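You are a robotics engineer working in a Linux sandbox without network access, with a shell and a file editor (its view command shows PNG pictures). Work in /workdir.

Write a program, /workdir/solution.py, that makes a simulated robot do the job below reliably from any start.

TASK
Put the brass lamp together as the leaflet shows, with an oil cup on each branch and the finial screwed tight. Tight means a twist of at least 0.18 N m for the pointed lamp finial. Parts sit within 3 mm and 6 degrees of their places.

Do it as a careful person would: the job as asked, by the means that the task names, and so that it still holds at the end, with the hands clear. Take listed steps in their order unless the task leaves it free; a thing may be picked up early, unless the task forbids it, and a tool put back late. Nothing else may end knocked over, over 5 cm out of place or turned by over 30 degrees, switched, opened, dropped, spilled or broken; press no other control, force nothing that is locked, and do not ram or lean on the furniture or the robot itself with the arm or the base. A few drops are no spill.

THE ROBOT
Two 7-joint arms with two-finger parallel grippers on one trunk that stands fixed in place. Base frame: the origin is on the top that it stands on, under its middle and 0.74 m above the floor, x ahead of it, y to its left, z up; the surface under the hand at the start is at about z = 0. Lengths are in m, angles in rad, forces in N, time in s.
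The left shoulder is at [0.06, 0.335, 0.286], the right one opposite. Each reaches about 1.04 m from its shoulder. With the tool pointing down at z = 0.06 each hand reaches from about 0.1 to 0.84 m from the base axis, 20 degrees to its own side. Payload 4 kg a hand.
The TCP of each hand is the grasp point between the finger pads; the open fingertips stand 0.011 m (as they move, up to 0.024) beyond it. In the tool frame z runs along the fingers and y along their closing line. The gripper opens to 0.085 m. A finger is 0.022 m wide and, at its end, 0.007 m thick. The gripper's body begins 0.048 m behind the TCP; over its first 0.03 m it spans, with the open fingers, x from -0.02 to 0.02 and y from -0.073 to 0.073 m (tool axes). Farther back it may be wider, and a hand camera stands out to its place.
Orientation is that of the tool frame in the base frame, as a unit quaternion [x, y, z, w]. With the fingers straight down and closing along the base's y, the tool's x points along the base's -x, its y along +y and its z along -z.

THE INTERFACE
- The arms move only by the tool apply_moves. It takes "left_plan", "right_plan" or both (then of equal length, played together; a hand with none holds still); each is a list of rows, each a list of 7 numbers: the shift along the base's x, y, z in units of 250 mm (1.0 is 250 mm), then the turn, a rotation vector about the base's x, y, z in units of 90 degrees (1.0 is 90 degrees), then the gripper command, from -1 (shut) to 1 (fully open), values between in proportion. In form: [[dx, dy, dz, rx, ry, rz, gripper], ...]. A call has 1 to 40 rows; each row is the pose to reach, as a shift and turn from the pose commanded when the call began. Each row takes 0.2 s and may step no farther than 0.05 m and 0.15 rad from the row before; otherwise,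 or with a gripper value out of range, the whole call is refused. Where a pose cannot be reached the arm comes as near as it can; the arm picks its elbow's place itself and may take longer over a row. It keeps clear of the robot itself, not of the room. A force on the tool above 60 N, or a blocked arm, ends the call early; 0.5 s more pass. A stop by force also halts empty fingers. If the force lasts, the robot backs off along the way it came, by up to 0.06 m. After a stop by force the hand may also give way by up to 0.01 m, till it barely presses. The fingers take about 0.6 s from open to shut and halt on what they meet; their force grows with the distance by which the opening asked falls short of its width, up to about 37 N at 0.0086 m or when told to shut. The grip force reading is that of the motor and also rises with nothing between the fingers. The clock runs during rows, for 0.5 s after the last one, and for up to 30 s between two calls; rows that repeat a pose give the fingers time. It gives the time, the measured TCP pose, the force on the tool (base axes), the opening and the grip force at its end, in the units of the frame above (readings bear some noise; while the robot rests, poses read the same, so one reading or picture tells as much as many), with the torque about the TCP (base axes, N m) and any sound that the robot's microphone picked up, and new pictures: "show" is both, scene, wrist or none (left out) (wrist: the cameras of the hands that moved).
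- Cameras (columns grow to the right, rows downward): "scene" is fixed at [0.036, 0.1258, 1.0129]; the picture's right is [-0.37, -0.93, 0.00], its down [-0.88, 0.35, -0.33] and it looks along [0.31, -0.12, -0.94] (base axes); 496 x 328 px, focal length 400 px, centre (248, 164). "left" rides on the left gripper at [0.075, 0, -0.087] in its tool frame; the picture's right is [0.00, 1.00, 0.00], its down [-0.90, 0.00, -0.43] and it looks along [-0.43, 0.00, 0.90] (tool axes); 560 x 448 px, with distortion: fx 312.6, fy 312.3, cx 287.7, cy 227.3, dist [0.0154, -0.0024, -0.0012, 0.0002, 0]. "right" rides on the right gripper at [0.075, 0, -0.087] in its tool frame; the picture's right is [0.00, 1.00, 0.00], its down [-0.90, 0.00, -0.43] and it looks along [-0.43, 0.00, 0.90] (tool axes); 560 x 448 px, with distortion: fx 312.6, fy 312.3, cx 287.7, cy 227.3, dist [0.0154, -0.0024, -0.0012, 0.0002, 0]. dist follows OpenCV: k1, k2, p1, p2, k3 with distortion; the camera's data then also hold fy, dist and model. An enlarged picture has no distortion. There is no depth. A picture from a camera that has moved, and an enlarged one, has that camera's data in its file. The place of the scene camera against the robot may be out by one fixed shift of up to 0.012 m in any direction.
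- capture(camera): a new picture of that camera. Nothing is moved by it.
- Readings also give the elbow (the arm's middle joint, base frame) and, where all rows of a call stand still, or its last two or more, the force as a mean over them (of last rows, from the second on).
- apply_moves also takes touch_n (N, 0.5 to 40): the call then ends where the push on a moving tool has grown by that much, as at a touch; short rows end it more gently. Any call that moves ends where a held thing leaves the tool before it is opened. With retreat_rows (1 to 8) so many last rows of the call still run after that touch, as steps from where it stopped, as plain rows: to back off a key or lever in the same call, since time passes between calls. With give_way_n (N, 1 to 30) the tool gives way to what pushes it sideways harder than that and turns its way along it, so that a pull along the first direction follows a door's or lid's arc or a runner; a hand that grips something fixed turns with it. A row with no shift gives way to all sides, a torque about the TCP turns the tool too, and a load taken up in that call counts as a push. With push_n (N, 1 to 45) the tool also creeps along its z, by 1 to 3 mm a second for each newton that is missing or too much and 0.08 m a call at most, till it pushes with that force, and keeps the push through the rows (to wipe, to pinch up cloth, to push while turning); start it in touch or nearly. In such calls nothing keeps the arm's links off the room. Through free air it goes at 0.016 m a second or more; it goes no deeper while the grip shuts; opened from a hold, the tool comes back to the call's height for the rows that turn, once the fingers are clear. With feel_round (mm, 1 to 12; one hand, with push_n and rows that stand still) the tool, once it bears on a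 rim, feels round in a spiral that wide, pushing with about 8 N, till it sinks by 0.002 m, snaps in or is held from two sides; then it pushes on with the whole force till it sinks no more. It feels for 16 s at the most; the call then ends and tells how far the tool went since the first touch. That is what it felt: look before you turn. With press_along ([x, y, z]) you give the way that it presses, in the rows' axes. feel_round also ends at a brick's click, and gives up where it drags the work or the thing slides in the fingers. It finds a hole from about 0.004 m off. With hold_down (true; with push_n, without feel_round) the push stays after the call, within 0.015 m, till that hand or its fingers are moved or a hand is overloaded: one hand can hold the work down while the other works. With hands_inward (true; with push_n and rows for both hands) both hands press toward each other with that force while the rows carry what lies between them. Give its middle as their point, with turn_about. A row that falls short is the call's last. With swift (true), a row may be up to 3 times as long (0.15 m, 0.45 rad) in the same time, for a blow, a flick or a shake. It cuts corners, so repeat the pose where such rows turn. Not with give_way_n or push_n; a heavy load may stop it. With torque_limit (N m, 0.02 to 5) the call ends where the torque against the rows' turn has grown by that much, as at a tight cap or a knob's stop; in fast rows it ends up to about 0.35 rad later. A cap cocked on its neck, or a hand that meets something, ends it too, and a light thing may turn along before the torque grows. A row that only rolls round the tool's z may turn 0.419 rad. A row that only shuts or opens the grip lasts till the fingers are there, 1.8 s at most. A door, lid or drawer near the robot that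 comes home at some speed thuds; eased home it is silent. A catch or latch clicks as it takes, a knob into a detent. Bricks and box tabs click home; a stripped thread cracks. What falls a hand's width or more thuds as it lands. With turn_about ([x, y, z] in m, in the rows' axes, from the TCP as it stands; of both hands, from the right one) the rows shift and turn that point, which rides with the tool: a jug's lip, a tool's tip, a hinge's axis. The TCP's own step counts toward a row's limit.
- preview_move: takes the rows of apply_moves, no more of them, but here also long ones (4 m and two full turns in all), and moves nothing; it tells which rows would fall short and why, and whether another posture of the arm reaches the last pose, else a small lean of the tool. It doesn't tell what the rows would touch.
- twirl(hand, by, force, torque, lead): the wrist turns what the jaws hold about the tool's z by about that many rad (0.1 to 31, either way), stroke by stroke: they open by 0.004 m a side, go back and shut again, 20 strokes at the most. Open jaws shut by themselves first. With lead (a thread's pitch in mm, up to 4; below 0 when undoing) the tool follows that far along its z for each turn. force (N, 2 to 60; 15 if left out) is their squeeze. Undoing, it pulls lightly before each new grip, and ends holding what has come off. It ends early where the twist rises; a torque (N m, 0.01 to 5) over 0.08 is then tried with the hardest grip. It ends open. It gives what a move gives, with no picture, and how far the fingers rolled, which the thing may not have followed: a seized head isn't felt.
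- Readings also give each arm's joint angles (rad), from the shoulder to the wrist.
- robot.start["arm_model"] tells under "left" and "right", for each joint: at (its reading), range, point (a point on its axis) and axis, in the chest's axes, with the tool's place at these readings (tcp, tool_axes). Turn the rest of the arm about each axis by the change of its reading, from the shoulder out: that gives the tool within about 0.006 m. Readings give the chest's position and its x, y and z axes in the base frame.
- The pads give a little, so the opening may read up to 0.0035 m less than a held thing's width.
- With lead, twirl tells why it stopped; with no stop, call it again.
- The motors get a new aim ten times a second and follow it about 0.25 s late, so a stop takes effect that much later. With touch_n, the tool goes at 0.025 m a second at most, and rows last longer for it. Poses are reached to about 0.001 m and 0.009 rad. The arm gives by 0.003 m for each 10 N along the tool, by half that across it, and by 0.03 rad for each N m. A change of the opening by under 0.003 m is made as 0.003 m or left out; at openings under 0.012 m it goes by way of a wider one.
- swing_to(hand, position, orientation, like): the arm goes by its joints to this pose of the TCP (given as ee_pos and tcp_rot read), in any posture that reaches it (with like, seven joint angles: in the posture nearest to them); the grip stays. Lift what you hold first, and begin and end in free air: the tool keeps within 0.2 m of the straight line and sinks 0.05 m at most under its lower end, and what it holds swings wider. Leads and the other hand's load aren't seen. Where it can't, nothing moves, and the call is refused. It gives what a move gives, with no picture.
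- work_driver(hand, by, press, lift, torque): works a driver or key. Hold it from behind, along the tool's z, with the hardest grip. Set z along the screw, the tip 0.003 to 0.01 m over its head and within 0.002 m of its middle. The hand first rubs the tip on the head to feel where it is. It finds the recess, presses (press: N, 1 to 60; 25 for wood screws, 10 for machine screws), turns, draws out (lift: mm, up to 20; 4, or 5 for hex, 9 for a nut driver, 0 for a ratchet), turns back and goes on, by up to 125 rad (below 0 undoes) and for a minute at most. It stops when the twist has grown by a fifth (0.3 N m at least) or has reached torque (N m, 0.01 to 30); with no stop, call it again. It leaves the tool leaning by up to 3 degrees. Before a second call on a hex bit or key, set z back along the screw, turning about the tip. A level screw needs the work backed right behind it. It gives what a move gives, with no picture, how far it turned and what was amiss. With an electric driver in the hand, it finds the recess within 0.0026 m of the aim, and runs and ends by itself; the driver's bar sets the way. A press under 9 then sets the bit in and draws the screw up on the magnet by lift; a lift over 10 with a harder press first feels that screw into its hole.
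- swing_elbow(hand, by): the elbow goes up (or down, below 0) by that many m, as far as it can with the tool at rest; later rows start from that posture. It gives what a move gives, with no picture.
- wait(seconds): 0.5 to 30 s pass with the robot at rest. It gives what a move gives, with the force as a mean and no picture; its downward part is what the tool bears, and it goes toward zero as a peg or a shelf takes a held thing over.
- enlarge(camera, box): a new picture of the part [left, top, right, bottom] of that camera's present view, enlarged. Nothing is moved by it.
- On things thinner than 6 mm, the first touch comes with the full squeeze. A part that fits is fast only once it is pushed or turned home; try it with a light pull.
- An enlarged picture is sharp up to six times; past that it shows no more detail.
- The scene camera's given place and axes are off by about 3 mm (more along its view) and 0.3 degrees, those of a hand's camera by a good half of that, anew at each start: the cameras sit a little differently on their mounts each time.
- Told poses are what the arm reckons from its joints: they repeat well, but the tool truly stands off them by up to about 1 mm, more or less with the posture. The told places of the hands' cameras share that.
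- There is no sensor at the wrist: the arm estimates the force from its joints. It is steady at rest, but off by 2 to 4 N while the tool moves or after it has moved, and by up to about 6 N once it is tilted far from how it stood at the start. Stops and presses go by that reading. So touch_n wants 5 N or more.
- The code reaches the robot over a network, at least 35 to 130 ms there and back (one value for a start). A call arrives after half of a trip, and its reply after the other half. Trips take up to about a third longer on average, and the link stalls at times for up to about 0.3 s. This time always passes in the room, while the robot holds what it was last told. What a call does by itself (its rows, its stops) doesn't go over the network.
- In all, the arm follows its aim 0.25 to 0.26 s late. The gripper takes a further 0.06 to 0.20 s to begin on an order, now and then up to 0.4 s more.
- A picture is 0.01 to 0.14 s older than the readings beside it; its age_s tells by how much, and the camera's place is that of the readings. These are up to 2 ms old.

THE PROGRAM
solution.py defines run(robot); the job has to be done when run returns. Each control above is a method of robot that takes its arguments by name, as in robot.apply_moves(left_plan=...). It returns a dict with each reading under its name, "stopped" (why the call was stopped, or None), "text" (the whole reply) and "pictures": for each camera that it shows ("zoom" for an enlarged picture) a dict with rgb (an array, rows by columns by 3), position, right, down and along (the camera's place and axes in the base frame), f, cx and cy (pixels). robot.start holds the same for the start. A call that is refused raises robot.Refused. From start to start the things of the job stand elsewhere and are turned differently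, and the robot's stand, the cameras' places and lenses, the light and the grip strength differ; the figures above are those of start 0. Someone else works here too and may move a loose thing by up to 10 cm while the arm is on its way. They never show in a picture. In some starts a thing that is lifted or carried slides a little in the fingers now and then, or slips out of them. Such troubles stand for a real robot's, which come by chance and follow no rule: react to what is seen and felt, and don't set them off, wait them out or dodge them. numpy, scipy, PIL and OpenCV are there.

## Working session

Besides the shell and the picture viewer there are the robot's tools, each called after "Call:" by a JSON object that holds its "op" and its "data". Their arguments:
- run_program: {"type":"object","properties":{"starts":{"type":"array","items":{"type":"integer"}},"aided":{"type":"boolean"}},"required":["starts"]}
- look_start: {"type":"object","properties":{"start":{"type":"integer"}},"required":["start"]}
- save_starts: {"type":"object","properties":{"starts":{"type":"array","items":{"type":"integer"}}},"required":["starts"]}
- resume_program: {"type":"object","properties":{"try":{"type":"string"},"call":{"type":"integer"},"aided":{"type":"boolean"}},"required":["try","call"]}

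Start 0 reads:
clock: 0.0
left_ee_pos: [0.4279, 0.1706, 0.3151]
left_tcp_rot: [0.002, 1.0, 0.003, 0.002]
left_ft_force: [0.0, 0.0, 0.0]
left_wrist_torque: [0.0, 0.0, 0.0]
left_finger_gap: 0.0851
left_grip_force: 0.0
left_joint angles: [0.042, 0.262, -0.483, 1.56, 0.131, 1.349, 2.606]
left_elbow: [0.1659, 0.3321, 0.6931]
right_ee_pos: [0.4992, -0.2143, 0.2959]
right_tcp_rot: [0.0, 1.0, 0.0, 0.0]
right_ft_force: [0.0, 0.0, 0.0]
right_wrist_torque: [0.0, 0.0, 0.0]
right_finger_gap: 0.0851
right_grip_force: 0.1
right_joint angles: [-0.321, 0.522, -0.949, 1.424, 0.422, 1.41, 2.512]
right_elbow: [0.252, -0.4022, 0.653]
chest position: [0.0, 0.0, 0.2858]
chest axes: [[1.0, 0.0, 0.0], [0.0, 1.0, 0.0], [0.0, 0.0, 1.0]]
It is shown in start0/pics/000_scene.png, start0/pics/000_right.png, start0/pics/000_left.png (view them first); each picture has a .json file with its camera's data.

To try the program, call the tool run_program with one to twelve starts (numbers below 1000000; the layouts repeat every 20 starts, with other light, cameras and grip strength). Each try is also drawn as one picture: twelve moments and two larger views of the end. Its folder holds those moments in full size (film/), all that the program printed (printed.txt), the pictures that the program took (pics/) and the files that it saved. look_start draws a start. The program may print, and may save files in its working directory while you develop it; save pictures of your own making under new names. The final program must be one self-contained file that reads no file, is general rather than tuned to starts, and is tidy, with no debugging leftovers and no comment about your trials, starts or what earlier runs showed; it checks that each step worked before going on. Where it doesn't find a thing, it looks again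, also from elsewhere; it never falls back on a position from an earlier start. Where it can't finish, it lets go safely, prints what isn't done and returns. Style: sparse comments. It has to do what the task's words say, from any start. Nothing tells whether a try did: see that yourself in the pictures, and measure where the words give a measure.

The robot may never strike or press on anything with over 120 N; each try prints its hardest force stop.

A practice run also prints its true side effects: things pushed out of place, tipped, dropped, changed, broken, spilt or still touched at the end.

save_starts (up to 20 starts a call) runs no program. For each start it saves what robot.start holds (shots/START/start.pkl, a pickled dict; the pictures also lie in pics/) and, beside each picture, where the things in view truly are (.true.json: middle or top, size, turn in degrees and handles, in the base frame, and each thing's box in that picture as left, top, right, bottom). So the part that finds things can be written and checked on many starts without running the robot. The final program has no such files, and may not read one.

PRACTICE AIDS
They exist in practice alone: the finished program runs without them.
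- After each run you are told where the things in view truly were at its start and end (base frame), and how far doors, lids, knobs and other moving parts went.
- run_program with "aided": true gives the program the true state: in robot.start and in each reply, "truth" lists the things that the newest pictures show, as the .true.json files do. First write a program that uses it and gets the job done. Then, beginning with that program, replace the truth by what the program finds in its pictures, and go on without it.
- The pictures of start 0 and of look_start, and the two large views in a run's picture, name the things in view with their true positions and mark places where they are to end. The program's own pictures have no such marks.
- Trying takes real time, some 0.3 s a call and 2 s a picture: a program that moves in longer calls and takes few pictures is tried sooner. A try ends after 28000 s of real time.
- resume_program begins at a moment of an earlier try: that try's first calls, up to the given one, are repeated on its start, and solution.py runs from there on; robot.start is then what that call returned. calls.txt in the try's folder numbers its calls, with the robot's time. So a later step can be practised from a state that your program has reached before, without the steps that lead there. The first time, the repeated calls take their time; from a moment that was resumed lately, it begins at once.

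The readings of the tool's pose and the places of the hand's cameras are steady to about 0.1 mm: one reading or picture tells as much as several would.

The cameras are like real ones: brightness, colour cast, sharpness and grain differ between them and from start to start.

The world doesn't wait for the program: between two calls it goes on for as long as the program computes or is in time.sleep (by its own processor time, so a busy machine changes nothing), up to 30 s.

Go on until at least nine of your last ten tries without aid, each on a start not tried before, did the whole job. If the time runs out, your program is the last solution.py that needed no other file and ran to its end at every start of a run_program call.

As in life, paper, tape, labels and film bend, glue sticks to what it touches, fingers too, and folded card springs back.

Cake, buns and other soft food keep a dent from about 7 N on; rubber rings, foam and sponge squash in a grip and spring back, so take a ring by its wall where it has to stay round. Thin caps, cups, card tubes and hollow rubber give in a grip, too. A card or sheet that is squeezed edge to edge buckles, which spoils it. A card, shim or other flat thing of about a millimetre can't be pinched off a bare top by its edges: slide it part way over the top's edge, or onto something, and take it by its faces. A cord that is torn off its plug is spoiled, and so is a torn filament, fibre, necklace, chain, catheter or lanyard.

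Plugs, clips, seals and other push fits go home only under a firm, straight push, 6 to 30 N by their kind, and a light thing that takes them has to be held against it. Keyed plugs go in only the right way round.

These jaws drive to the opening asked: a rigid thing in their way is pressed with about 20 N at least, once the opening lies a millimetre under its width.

```bash
cd /workdir; ls -laR . | head -50; for f in start0/pics/*.json; do echo $f; cat $f; echo; done; nproc; python3 -V; python3 -c "import cv2, scipy, numpy; print(cv2.__version__, scipy.__version__, numpy.__version__)"
```

```text
.:
total 16
drwxr-xr-x  4 agent agent 4096 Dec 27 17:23 .
drwxr-xr-x 22 root  root  4096 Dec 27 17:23 ..
drwxr-xr-x  2 agent agent 4096 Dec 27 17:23 pics
drwxr-xr-x  3 agent agent 4096 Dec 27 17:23 start0

./pics:
total 8
drwxr-xr-x 2 agent agent 4096 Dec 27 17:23 .
drwxr-xr-x 4 agent agent 4096 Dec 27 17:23 ..

./start0:
total 12
drwxr-xr-x 3 agent agent 4096 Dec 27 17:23 .
drwxr-xr-x 4 agent agent 4096 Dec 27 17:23 ..
drwxr-xr-x 2 agent agent 4096 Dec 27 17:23 pics

./start0/pics:
total 900
drwxr-xr-x 2 agent agent   4096 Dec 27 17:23 .
drwxr-xr-x 3 agent agent   4096 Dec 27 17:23 ..
-rw-r--r-- 1 agent agent    271 Jan  1  1970 000_left.json
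-rw-r--r-- 1 agent agent 345740 Jan  1  1970 000_left.png
-rw-r--r-- 1 agent agent    277 Jan  1  1970 000_right.json
-rw-r--r-- 1 agent agent 295422 Jan  1  1970 000_right.png
-rw-r--r-- 1 agent agent    195 Jan  1  1970 000_scene.json
-rw-r--r-- 1 agent agent 251604 Jan  1  1970 000_scene.png
start0/pics/000_left.json
{"position": [0.3525, 0.1713, 0.4026], "right": [0.0051, 1.0, 0.0055], "down": [0.9013, -0.007, 0.433], "along": [0.4331, 0.0028, -0.9013], "f": 312.6, "cx": 287.7, "cy": 227.3, "fy": 312.3, "dist": [0.0154, -0.0024, -0.0012, 0.0002, 0], "model": "radial", "age_s": 0.02}
start0/pics/000_right.json
{"position": [0.4244, -0.2148, 0.3833], "right": [0.0019, 1.0, -0.0007], "down": [0.9031, -0.0013, 0.4293], "along": [0.4293, -0.0014, -0.9031], "f": 312.6, "cx": 287.7, "cy": 227.3, "fy": 312.3, "dist": [0.0154, -0.0024, -0.0012, 0.0002, 0], "model": "radial", "age_s": 0.019}
start0/pics/000_scene.json
{"position": [0.036, 0.1258, 1.0129], "right": [-0.3706, -0.9288, 0.0], "down": [-0.8759, 0.3495, -0.3327], "along": [0.309, -0.1233, -0.943], "f": 400.1, "cx": 248.0, "cy": 164.0, "age_s": 0.07}
2
Python 3.13.15
4.12.0 1.16.1 2.3.5
```

View /workdir/start0/pics/000_scene.png

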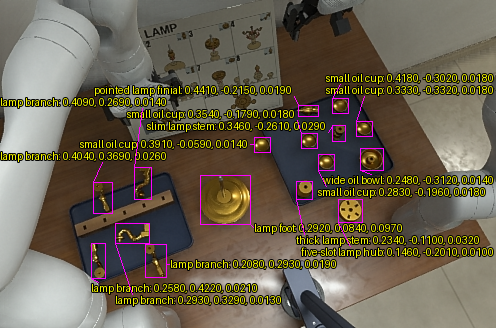

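View /workdir/start0/pics/000_right.png

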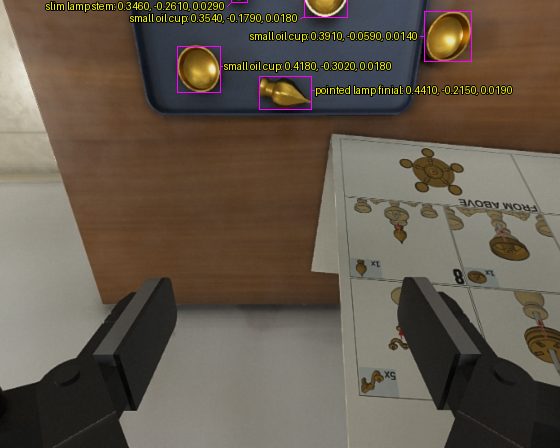

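View /workdir/start0/pics/000_left.png

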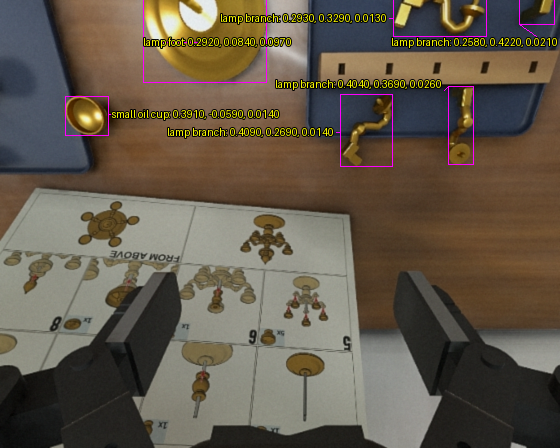

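Call:
{"op": "save_starts", "data": {"starts": [0,1,2,3,4,5,6,7,8,9,10,11,12,13,14,15,16,17,18,19]}}

```text
shots/0: start.pkl, pics/000_scene.true.json, pics/000_right.true.json, pics/000_left.true.json
shots/1: start.pkl, pics/000_scene.true.json, pics/000_right.true.json, pics/000_left.true.json
shots/2: start.pkl, pics/000_scene.true.json, pics/000_right.true.json, pics/000_left.true.json
shots/3: start.pkl, pics/000_scene.true.json, pics/000_right.true.json, pics/000_left.true.json
shots/4: start.pkl, pics/000_scene.true.json, pics/000_right.true.json, pics/000_left.true.json
shots/5: start.pkl, pics/000_scene.true.json, pics/000_right.true.json, pics/000_left.true.json
shots/6: start.pkl, pics/000_scene.true.json, pics/000_right.true.json, pics/000_left.true.json
shots/7: start.pkl, pics/000_scene.true.json, pics/000_right.true.json, pics/000_left.true.json
shots/8: start.pkl, pics/000_scene.true.json, pics/000_right.true.json, pics/000_left.true.json
shots/9: start.pkl, pics/000_scene.true.json, pics/000_right.true.json, pics/000_left.true.json
shots/10: start.pkl, pics/000_scene.true.json, pics/000_right.true.json, pics/000_left.true.json
shots/11: start.pkl, pics/000_scene.true.json, pics/000_right.true.json, pics/000_left.true.json
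shots/12: start.pkl, pics/000_scene.true.json, pics/000_right.true.json, pics/000_left.true.json
shots/13: start.pkl, pics/000_scene.true.json, pics/000_right.true.json, pics/000_left.true.json
shots/14: start.pkl, pics/000_scene.true.json, pics/000_right.true.json, pics/000_left.true.json
shots/15: start.pkl, pics/000_scene.true.json, pics/000_right.true.json, pics/000_left.true.json
shots/16: start.pkl, pics/000_scene.true.json, pics/000_right.true.json, pics/000_left.true.json
shots/17: start.pkl, pics/000_scene.true.json, pics/000_right.true.json, pics/000_left.true.json
shots/18: start.pkl, pics/000_scene.true.json, pics/000_right.true.json, pics/000_left.true.json
shots/19: start.pkl, pics/000_scene.true.json, pics/000_right.true.json, pics/000_left.true.json
```

Call:
{"op": "look_start", "data": {"start": 1}}

```text
clock: 0.0
left_ee_pos: [0.3758, -0.0256, 0.2686]
left_tcp_rot: [0.0, 1.0, 0.0, 0.0]
left_ft_force: [0.0, 0.0, 0.0]
left_wrist_torque: [0.0, 0.0, 0.0]
left_finger_gap: 0.0853
left_grip_force: 0.0
left_joint angles: [0.763, 0.433, -0.119, 1.433, 0.052, 1.279, 2.255]
left_elbow: [0.191, 0.2119, 0.668]
right_ee_pos: [0.4878, -0.4179, 0.3536]
right_tcp_rot: [0.0, 1.0, 0.0, 0.001]
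right_ft_force: [0.0, 0.0, 0.0]
right_wrist_torque: [0.0, 0.0, 0.0]
right_finger_gap: 0.0853
right_grip_force: 0.0
right_joint angles: [0.538, 0.452, 1.196, 1.381, -0.419, 1.581, -2.525]
right_elbow: [0.2271, -0.2411, 0.6621]
chest position: [0.0, -0.0, 0.2857]
chest axes: [[1.0, 0.0, 0.0], [0.0, 1.0, 0.0], [0.0, 0.0, 1.0]]
pictures: runs/002_start1/pics/000_scene.png, runs/002_start1/pics/000_right.png, runs/002_start1/pics/000_left.png
```

```bash
cd /workdir; ls shots/0 shots/0/pics; cat shots/0/pics/000_scene.true.json; echo; cat shots/0/pics/000_left.true.json; python3 -c "
import pickle
d=pickle.load(open('shots/0/start.pkl','rb'))
for k,v in d.items():
    if k=='pictures':
        for c,p in v.items(): print(c,{kk:(vv.shape if hasattr(vv,'shape') else vv) for kk,vv in p.items()})
    else: print(k,v)
"
```

```text
shots/0:
pics
start.pkl

shots/0/pics:
000_left.json
000_left.png
000_left.true.json
000_right.json
000_right.png
000_right.true.json
000_scene.json
000_scene.png
000_scene.true.json
{"time_s": 0.0, "things": [{"name": "lamp foot", "centre": [0.292, 0.084, 0.097], "size": [0.128, 0.128, 0.194], "yaw": 23.0, "tilt": 0, "foot_top_z": [0.0, 0.195], "box": [200, 175, 250, 224]}, {"name": "thick lamp stem", "centre": [0.234, -0.11, 0.032], "size": [0.04, 0.04, 0.056], "yaw": 169.0, "tilt": 0, "foot_top_z": [0.004, 0.06], "box": [296, 181, 312, 199]}, {"name": "five-slot lamp hub", "centre": [0.146, -0.201, 0.01], "size": [0.058, 0.058, 0.02], "yaw": 13.0, "tilt": 0, "foot_top_z": [0.0, 0.02], "box": [338, 199, 362, 222]}, {"name": "slim lamp stem", "centre": [0.346, -0.261, 0.029], "size": [0.023, 0.023, 0.05], "yaw": 150.0, "tilt": 0, "foot_top_z": [0.004, 0.054], "box": [332, 125, 345, 141]}, {"name": "wide oil bowl", "centre": [0.248, -0.312, 0.014], "size":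 [0.059, 0.059, 0.02], "yaw": -90.0, "tilt": 0, "foot_top_z": [0.004, 0.024], "box": [360, 148, 383, 170]}, {"name": "lamp branch", "centre": [0.258, 0.422, 0.021], "size": [0.083, 0.024, 0.042], "yaw": 177.0, "tilt": 7, "foot_top_z": [-0.005, 0.047], "box": [91, 243, 105, 278]}, {"name": "small oil cup", "centre": [0.354, -0.179, 0.018], "size": [0.041, 0.041, 0.028], "yaw": 85.0, "tilt": 0, "foot_top_z": [0.004, 0.032], "box": [301, 133, 317, 148]}, {"name": "lamp branch", "centre": [0.404, 0.369, 0.026], "size": [0.083, 0.024, 0.042], "yaw": 6.0, "tilt": 1, "foot_top_z": [0.004, 0.048], "box": [93, 182, 112, 213]}, {"name": "small oil cup", "centre": [0.283, -0.196, 0.018], "size": [0.041, 0.041, 0.028], "yaw": 101.0, "tilt": 0, "foot_top_z": [0.004, 0.032], "box": [318, 154, 334, 170]}, {"name": "lamp branch", "centre": [0.293, 0.329, 0.013], "size": [0.083, 0.024, 0.042], "yaw": 76.0, "tilt": 90, "foot_top_z": [-0.003, 0.029], "box": [115, 223, 149, 243]}, {"name": "small oil cup", "centre": [0.333, -0.332, 0.018], "size": [0.041, 0.041, 0.028], "yaw": -90.0, "tilt": 0, "foot_top_z": [0.004, 0.032], "box": [356, 121, 372, 136]}, {"name": "lamp branch", "centre": [0.208, 0.293, 0.019], "size": [0.083, 0.024, 0.042], "yaw": 8.0, "tilt": 3, "foot_top_z": [-0.004, 0.043], "box": [145, 244, 166, 277]}, {"name": "small oil cup", "centre": [0.391, -0.059, 0.014], "size": [0.041, 0.041, 0.028], "yaw": 98.0, "tilt": 0, "foot_top_z": [0.0, 0.028], "box": [254, 137, 270, 152]}, {"name": "lamp branch", "centre": [0.409, 0.269, 0.014], "size": [0.083, 0.024, 0.042], "yaw": 143.0, "tilt": 67, "foot_top_z": [-0.008, 0.036], "box": [134, 167, 151, 199]}, {"name": "small oil cup", "centre": [0.418, -0.302, 0.018], "size": [0.041, 0.041, 0.028], "yaw": -90.0, "tilt": 0, "foot_top_z":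 [0.004, 0.032], "box": [332, 98, 348, 113]}, {"name": "pointed lamp finial", "centre": [0.441, -0.215, 0.019], "size": [0.029, 0.029, 0.054], "yaw": -106.0, "tilt": 81, "foot_top_z": [0.0, 0.038], "box": [298, 105, 318, 116]}]}
{"time_s": 0.0, "things": [{"name": "lamp foot", "centre": [0.292, 0.084, 0.097], "size": [0.128, 0.128, 0.194], "yaw": 23.0, "tilt": 0, "foot_top_z": [0.0, 0.195], "box": [143, -3, 266, 82]}, {"name": "thick lamp stem", "centre": [0.234, -0.11, 0.032], "size": [0.04, 0.04, 0.056], "yaw": 169.0, "tilt": 0, "foot_top_z": [0.004, 0.06]}, {"name": "five-slot lamp hub", "centre": [0.146, -0.201, 0.01], "size": [0.058, 0.058, 0.02], "yaw": 13.0, "tilt": 0, "foot_top_z": [0.0, 0.02]}, {"name": "slim lamp stem", "centre": [0.346, -0.261, 0.029], "size": [0.023, 0.023, 0.05], "yaw": 150.0, "tilt": 0, "foot_top_z": [0.004, 0.054]}, {"name": "wide oil bowl", "centre": [0.248, -0.312, 0.014], "size": [0.059, 0.059, 0.02], "yaw": -90.0, "tilt": 0, "foot_top_z": [0.004, 0.024]}, {"name": "lamp branch", "centre": [0.258, 0.422, 0.021], "size": [0.083, 0.024, 0.042], "yaw": 177.0, "tilt": 7, "foot_top_z": [-0.005, 0.047], "box": [519, -4, 554, 24]}, {"name": "small oil cup", "centre": [0.354, -0.179, 0.018], "size": [0.041, 0.041, 0.028], "yaw": 85.0, "tilt": 0, "foot_top_z": [0.004, 0.032]}, {"name": "lamp branch", "centre": [0.404, 0.369, 0.026], "size": [0.083, 0.024, 0.042], "yaw": 6.0, "tilt": 1, "foot_top_z": [0.004, 0.048], "box": [448, 86, 473, 164]}, {"name": "small oil cup", "centre": [0.283, -0.196, 0.018], "size": [0.041, 0.041, 0.028], "yaw": 101.0, "tilt": 0, "foot_top_z": [0.004, 0.032]}, {"name": "lamp branch", "centre": [0.293, 0.329, 0.013], "size": [0.083, 0.024, 0.042], "yaw": 76.0, "tilt": 90, "foot_top_z": [-0.003, 0.029], "box": [393, -4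, 486, 36]}, {"name": "small oil cup", "centre": [0.333, -0.332, 0.018], "size": [0.041, 0.041, 0.028], "yaw": -90.0, "tilt": 0, "foot_top_z": [0.004, 0.032]}, {"name": "lamp branch", "centre": [0.208, 0.293, 0.019], "size": [0.083, 0.024, 0.042], "yaw": 8.0, "tilt": 3, "foot_top_z": [-0.004, 0.043]}, {"name": "small oil cup", "centre": [0.391, -0.059, 0.014], "size": [0.041, 0.041, 0.028], "yaw": 98.0, "tilt": 0, "foot_top_z": [0.0, 0.028], "box": [65, 96, 108, 135]}, {"name": "lamp branch", "centre": [0.409, 0.269, 0.014], "size": [0.083, 0.024, 0.042], "yaw": 143.0, "tilt": 67, "foot_top_z": [-0.008, 0.036], "box": [340, 94, 392, 166]}, {"name": "small oil cup", "centre": [0.418, -0.302, 0.018], "size": [0.041, 0.041, 0.028], "yaw": -90.0, "tilt": 0, "foot_top_z": [0.004, 0.032]}, {"name": "pointed lamp finial", "centre": [0.441, -0.215, 0.019], "size": [0.029, 0.029, 0.054], "yaw": -106.0, "tilt": 81, "foot_top_z": [0.0, 0.038]}]}stopped None
text clock: 0.0
left_ee_pos: [0.4279, 0.1706, 0.3151]
left_tcp_rot: [0.002, 1.0, 0.003, 0.002]
left_ft_force: [0.0, 0.0, 0.0]
left_wrist_torque: [0.0, 0.0, 0.0]
left_finger_gap: 0.0851
left_grip_force: 0.0
left_joint angles: [0.042, 0.262, -0.483, 1.56, 0.131, 1.349, 2.606]
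left_elbow: [0.1659, 0.3321, 0.6931]
right_ee_pos: [0.4992, -0.2143, 0.2959]
right_tcp_rot: [0.0, 1.0, 0.0, 0.0]
right_ft_force: [0.0, 0.0, 0.0]
right_wrist_torque: [0.0, 0.0, 0.0]
right_finger_gap: 0.0851
right_grip_force: 0.1
right_joint angles: [-0.321, 0.522, -0.949, 1.424, 0.422, 1.41, 2.512]
right_elbow: [0.252, -0.4022, 0.653]
chest position: [0.0, 0.0, 0.2858]
chest axes: [[1.0, 0.0, 0.0], [0.0, 1.0, 0.0], [0.0, 0.0, 1.0]]
clock 0.0
left_ee_pos [0.4279, 0.1706, 0.3151]
left_tcp_rot [0.002, 1.0, 0.003, 0.002]
left_ft_force [0.0, 0.0, 0.0]
left_wrist_torque [0.0, 0.0, 0.0]
left_finger_gap 0.0851
left_grip_force 0.0
left_joint angles [0.042, 0.262, -0.483, 1.56, 0.131, 1.349, 2.606]
left_elbow [0.1659, 0.3321, 0.6931]
right_ee_pos [0.4992, -0.2143, 0.2959]
right_tcp_rot [0.0, 1.0, 0.0, 0.0]
right_ft_force [0.0, 0.0, 0.0]
right_wrist_torque [0.0, 0.0, 0.0]
right_finger_gap 0.0851
right_grip_force 0.1
right_joint angles [-0.321, 0.522, -0.949, 1.424, 0.422, 1.41, 2.512]
right_elbow [0.252, -0.4022, 0.653]
chest position [0.0, 0.0, 0.2858]
chest axes [[1.0, 0.0, 0.0], [0.0, 1.0, 0.0], [0.0, 0.0, 1.0]]
scene {'position': (3,), 'right': (3,), 'down': (3,), 'along': (3,), 'f': 400.1, 'cx': 248.0, 'cy': 164.0, 'age_s': 0.07, 'rgb': (328, 496, 3)}
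right {'position': (3,), 'right': (3,), 'down': (3,), 'along': (3,), 'f': 312.6, 'cx': 287.7, 'cy': 227.3, 'fy': 312.3, 'dist': (5,), 'model': 'radial', 'age_s': 0.019, 'rgb': (448, 560, 3)}
left {'position': (3,), 'right': (3,), 'down': (3,), 'along': (3,), 'f': 312.6, 'cx': 287.7, 'cy': 227.3, 'fy': 312.3, 'dist': (5,), 'model': 'radial', 'age_s': 0.02, 'rgb': (448, 560, 3)}
arm_model {'left': {'at': [0.04206, 0.26197, -0.48258, 1.56015, 0.13107, 1.34949, 2.60543], 'range': [[-3.05433, 3.05433], [-2.19911, 2.19911], [-3.05433, 3.05433], [0.03491, 2.53073], [-3.05433, 3.05433], [-2.04204, 2.04204], [-3.05433, 3.05433]], 'point': [[0.06, 0.33, -0.1283], [0.0602, 0.3354, 0.0], [0.1149, 0.3394, 0.2032], [0.1663, 0.3316, 0.4072], [0.3379, 0.2219, 0.3623], [0.4265, 0.1689, 0.3391], [0.4271, 0.1697, 0.1716]], 'axis': [[0.0, 0.0, -1.0], [0.0421, 0.9991, 0.0], [0.2588, -0.0109, 0.9659], [0.4851, 0.8661, -0.1202], [0.838, -0.4998, -0.2192], [0.5136, 0.858, 0.0074], [0.0041, 0.0062, -1.0]], 'slides': [False, False, False, False, False, False, False], 'tcp': [0.4277, 0.1706, 0.0296], 'tool_axes': [[-1.0, 0.0032, -0.004], [0.0032, 1.0, 0.0062], [0.0041, 0.0062, -1.0]]}, 'right': {'at': [-0.32149, 0.5215, -0.94928, 1.42349, 0.42289, 1.41058, 2.51083], 'range': [[-3.05433, 3.05433], [-2.19911, 2.19911], [-3.05433, 3.05433], [0.03491, 2.53073], [-3.05433, 3.05433], [-2.04204, 2.04204], [-3.05433, 3.05433]], 'point': [[0.06, -0.33, -0.1283], [0.0583, -0.3351, 0.0], [0.1557, -0.3743, 0.1824], [0.2521, -0.4024, 0.3674], [0.4152, -0.2762, 0.3367], [0.4995, -0.2144, 0.3198], [0.4994, -0.2143, 0.1524]], 'axis': [[0.0, 0.0, 1.0], [0.3159, 0.9488, 0.0], [-0.4727, 0.1574, -0.8671], [-0.4848, 0.7752, 0.405], [-0.7973, -0.5821, 0.1597], [-0.5896, 0.8077, 0.0], [0.0001, 0.0001, 1.0]], 'slides': [False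, False, False, False, False, False, False], 'tcp': [0.4994, -0.2143, 0.0103], 'tool_axes': [[-1.0, 0.0002, 0.0001], [0.0002, 1.0, -0.0001], [-0.0001, -0.0001, -1.0]]}}
```

View /workdir/runs/002_start1/pics/000_scene.png

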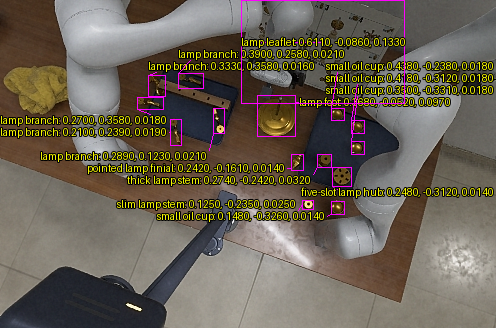

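```bash
cd /workdir; mkdir -p tmp; cat > tmp/mont.py <<'E'
import pickle, numpy as np, cv2
for g in range(5):
    ims=[]
    for s in range(g*4,g*4+4):
        d=pickle.load(open(f'shots/{s}/start.pkl','rb'))
        im=d['pictures']['scene']['rgb']
        im=cv2.resize(im,None,fx=1.8,fy=1.8,interpolation=cv2.INTER_CUBIC)
        cv2.putText(im,str(s),(10,30),0,1,(255,0,0),2)
        ims.append(im)
        p=d['pictures']['scene']
        print(s,p['position'],p['along'],p['f'],p['rgb'].shape,d['left_ee_pos'],d['right_ee_pos'],d['chest position'], d['pictures']['left']['f'], d['pictures']['left']['dist'])
    M=np.vstack([np.hstack(ims[:2]),np.hstack(ims[2:])])
    cv2.imwrite(f'tmp/m{g}.png',M[:,:,::-1])
E
python3 tmp/mont.py
```

```text
0 [0.036  0.1258 1.0129] [ 0.309  -0.1233 -0.943 ] 400.1 (328, 496, 3) [0.4279, 0.1706, 0.3151] [0.4992, -0.2143, 0.2959] [0.0, 0.0, 0.2858] 312.6 [ 0.0154 -0.0024 -0.0012  0.0002  0.    ]
1 [-0.0096 -0.0911  1.1198] [ 0.1765  0.0621 -0.9823] 348.8 (328, 496, 3) [0.3758, -0.0256, 0.2686] [0.4878, -0.4179, 0.3536] [0.0, -0.0, 0.2857] 312.6 [ 0.0154 -0.0024 -0.0012  0.0002  0.    ]
2 [-0.0015  0.0236  1.1084] [ 0.1228 -0.0084 -0.9924] 333.2 (328, 496, 3) [0.4267, 0.1707, 0.3506] [0.4207, -0.1857, 0.3129] [-0.0, -0.0002, 0.286] 312.6 [ 0.0154 -0.0024 -0.0012  0.0002  0.    ]
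3 [-0.0278  0.1164  1.1089] [ 0.2765 -0.051  -0.9597] 385.6 (328, 496, 3) [0.4409, 0.1325, 0.2669] [0.4822, -0.317, 0.2886] [0.0001, 0.0001, 0.2859] 312.6 [ 0.0154 -0.0024 -0.0012  0.0002  0.    ]
4 [ 0.0303 -0.0376  1.0776] [ 0.2629 -0.0347 -0.9642] 450.6 (328, 496, 3) [0.5403, -0.0573, 0.3363] [0.4594, -0.5587, 0.3233] [-0.0001, 0.0, 0.2858] 312.6 [ 0.0154 -0.0024 -0.0012  0.0002  0.    ]
5 [-0.1028 -0.0122  1.0456] [ 0.2197  0.104  -0.97  ] 317.9 (328, 496, 3) [0.436, 0.1436, 0.2666] [0.4231, -0.1818, 0.2567] [-0.0001, -0.0, 0.2861] 312.6 [ 0.0154 -0.0024 -0.0012  0.0002  0.    ]
6 [ 0.1322 -0.7579  0.7372] [ 0.2087  0.6671 -0.7151] 373.1 (328, 496, 3) [0.3766, 0.0117, 0.2709] [0.5382, -0.4064, 0.2959] [-0.0001, -0.0001, 0.2858] 312.6 [ 0.0154 -0.0024 -0.0012  0.0002  0.    ]
7 [ 0.064  -0.1486  1.0446] [ 0.1105  0.2302 -0.9669] 350.1 (328, 496, 3) [0.4182, 0.1912, 0.3525] [0.43, -0.1632, 0.2611] [-0.0001, -0.0001, 0.2858] 312.6 [ 0.0154 -0.0024 -0.0012  0.0002  0.    ]
8 [ 0.0163 -0.1235  1.0944] [ 0.2286  0.2013 -0.9525] 424.1 (328, 496, 3) [0.421, 0.1848, 0.2913] [0.4971, -0.2205, 0.2716] [-0.0, -0.0001, 0.2858] 312.6 [ 0.0154 -0.0024 -0.0012  0.0002  0.    ]
9 [-0.1338  0.1389  1.0611] [ 0.4264 -0.1593 -0.8904] 450.6 (328, 496, 3) [0.4539, 0.0762, 0.3416] [0.4964, -0.3648, 0.2906] [0.0, -0.0001, 0.2858] 312.6 [ 0.0154 -0.0024 -0.0012  0.0002  0.    ]
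10 [ 0.0811 -0.1714  1.0377] [ 0.1891  0.2284 -0.955 ] 296.2 (328, 496, 3) [0.4466, 0.1095, 0.3093] [0.4657, -0.2804, 0.265] [-0.0001, -0.0, 0.2859] 312.6 [ 0.0154 -0.0024 -0.0012  0.0002  0.    ]
11 [-0.5202  0.915   1.4046] [ 0.4668 -0.5409 -0.6997] 450.6 (328, 496, 3) [0.5434, 0.0037, 0.3005] [0.5423, -0.5131, 0.259] [-0.0, 0.0001, 0.2859] 312.6 [ 0.0154 -0.0024 -0.0012  0.0002  0.    ]
12 [ 0.0042 -0.0642  1.0866] [ 0.2896  0.0489 -0.9559] 381.3 (328, 496, 3) [0.5421, 0.0367, 0.3422] [0.489, -0.4654, 0.318] [-0.0001, 0.0001, 0.2857] 312.6 [ 0.0154 -0.0024 -0.0012  0.0002  0.    ]
13 [-0.035  -0.0276  1.103 ] [ 0.1872 -0.0929 -0.9779] 314.8 (328, 496, 3) [0.4535, -0.0736, 0.3561] [0.469, -0.598, 0.2925] [0.0, 0.0, 0.2859] 312.6 [ 0.0154 -0.0024 -0.0012  0.0002  0.    ]
14 [0.0316 0.0021 1.0733] [ 0.2097  0.0983 -0.9728] 368.1 (328, 496, 3) [0.4782, 0.2586, 0.278] [0.4908, -0.2335, 0.3078] [-0.0, 0.0, 0.2857] 312.6 [ 0.0154 -0.0024 -0.0012  0.0002  0.    ]
15 [ 0.007  -0.0918  1.0223] [ 0.2766  0.1032 -0.9554] 450.6 (328, 496, 3) [0.4327, 0.1559, 0.2567] [0.4882, -0.2388, 0.3251] [-0.0002, -0.0001, 0.2858] 312.6 [ 0.0154 -0.0024 -0.0012  0.0002  0.    ]
16 [0.0266 0.0199 1.0761] [ 0.1453 -0.0055 -0.9894] 326.8 (328, 496, 3) [0.435, 0.1493, 0.3526] [0.4872, -0.2409, 0.2644] [-0.0001, 0.0, 0.2857] 312.6 [ 0.0154 -0.0024 -0.0012  0.0002  0.    ]
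17 [ 0.0549 -0.0563  1.0733] [ 0.2456  0.1087 -0.9633] 427.3 (328, 496, 3) [0.449, 0.0992, 0.2722] [0.4692, -0.2754, 0.3263] [0.0, -0.0001, 0.2859] 312.6 [ 0.0154 -0.0024 -0.0012  0.0002  0.    ]
18 [-0.0207  0.0968  1.0166] [ 0.3626 -0.0473 -0.9307] 450.6 (328, 496, 3) [0.3658, 0.0879, 0.3493] [0.4504, -0.3036, 0.3367] [0.0, -0.0001, 0.2857] 312.6 [ 0.0154 -0.0024 -0.0012  0.0002  0.    ]
19 [-0.0177  0.1167  1.0349] [ 0.2862 -0.021  -0.9579] 434.5 (328, 496, 3) [0.4744, 0.2647, 0.2785] [0.433, -0.1547, 0.3248] [0.0002, -0.0001, 0.2859] 312.6 [ 0.0154 -0.0024 -0.0012  0.0002  0.    ]
```

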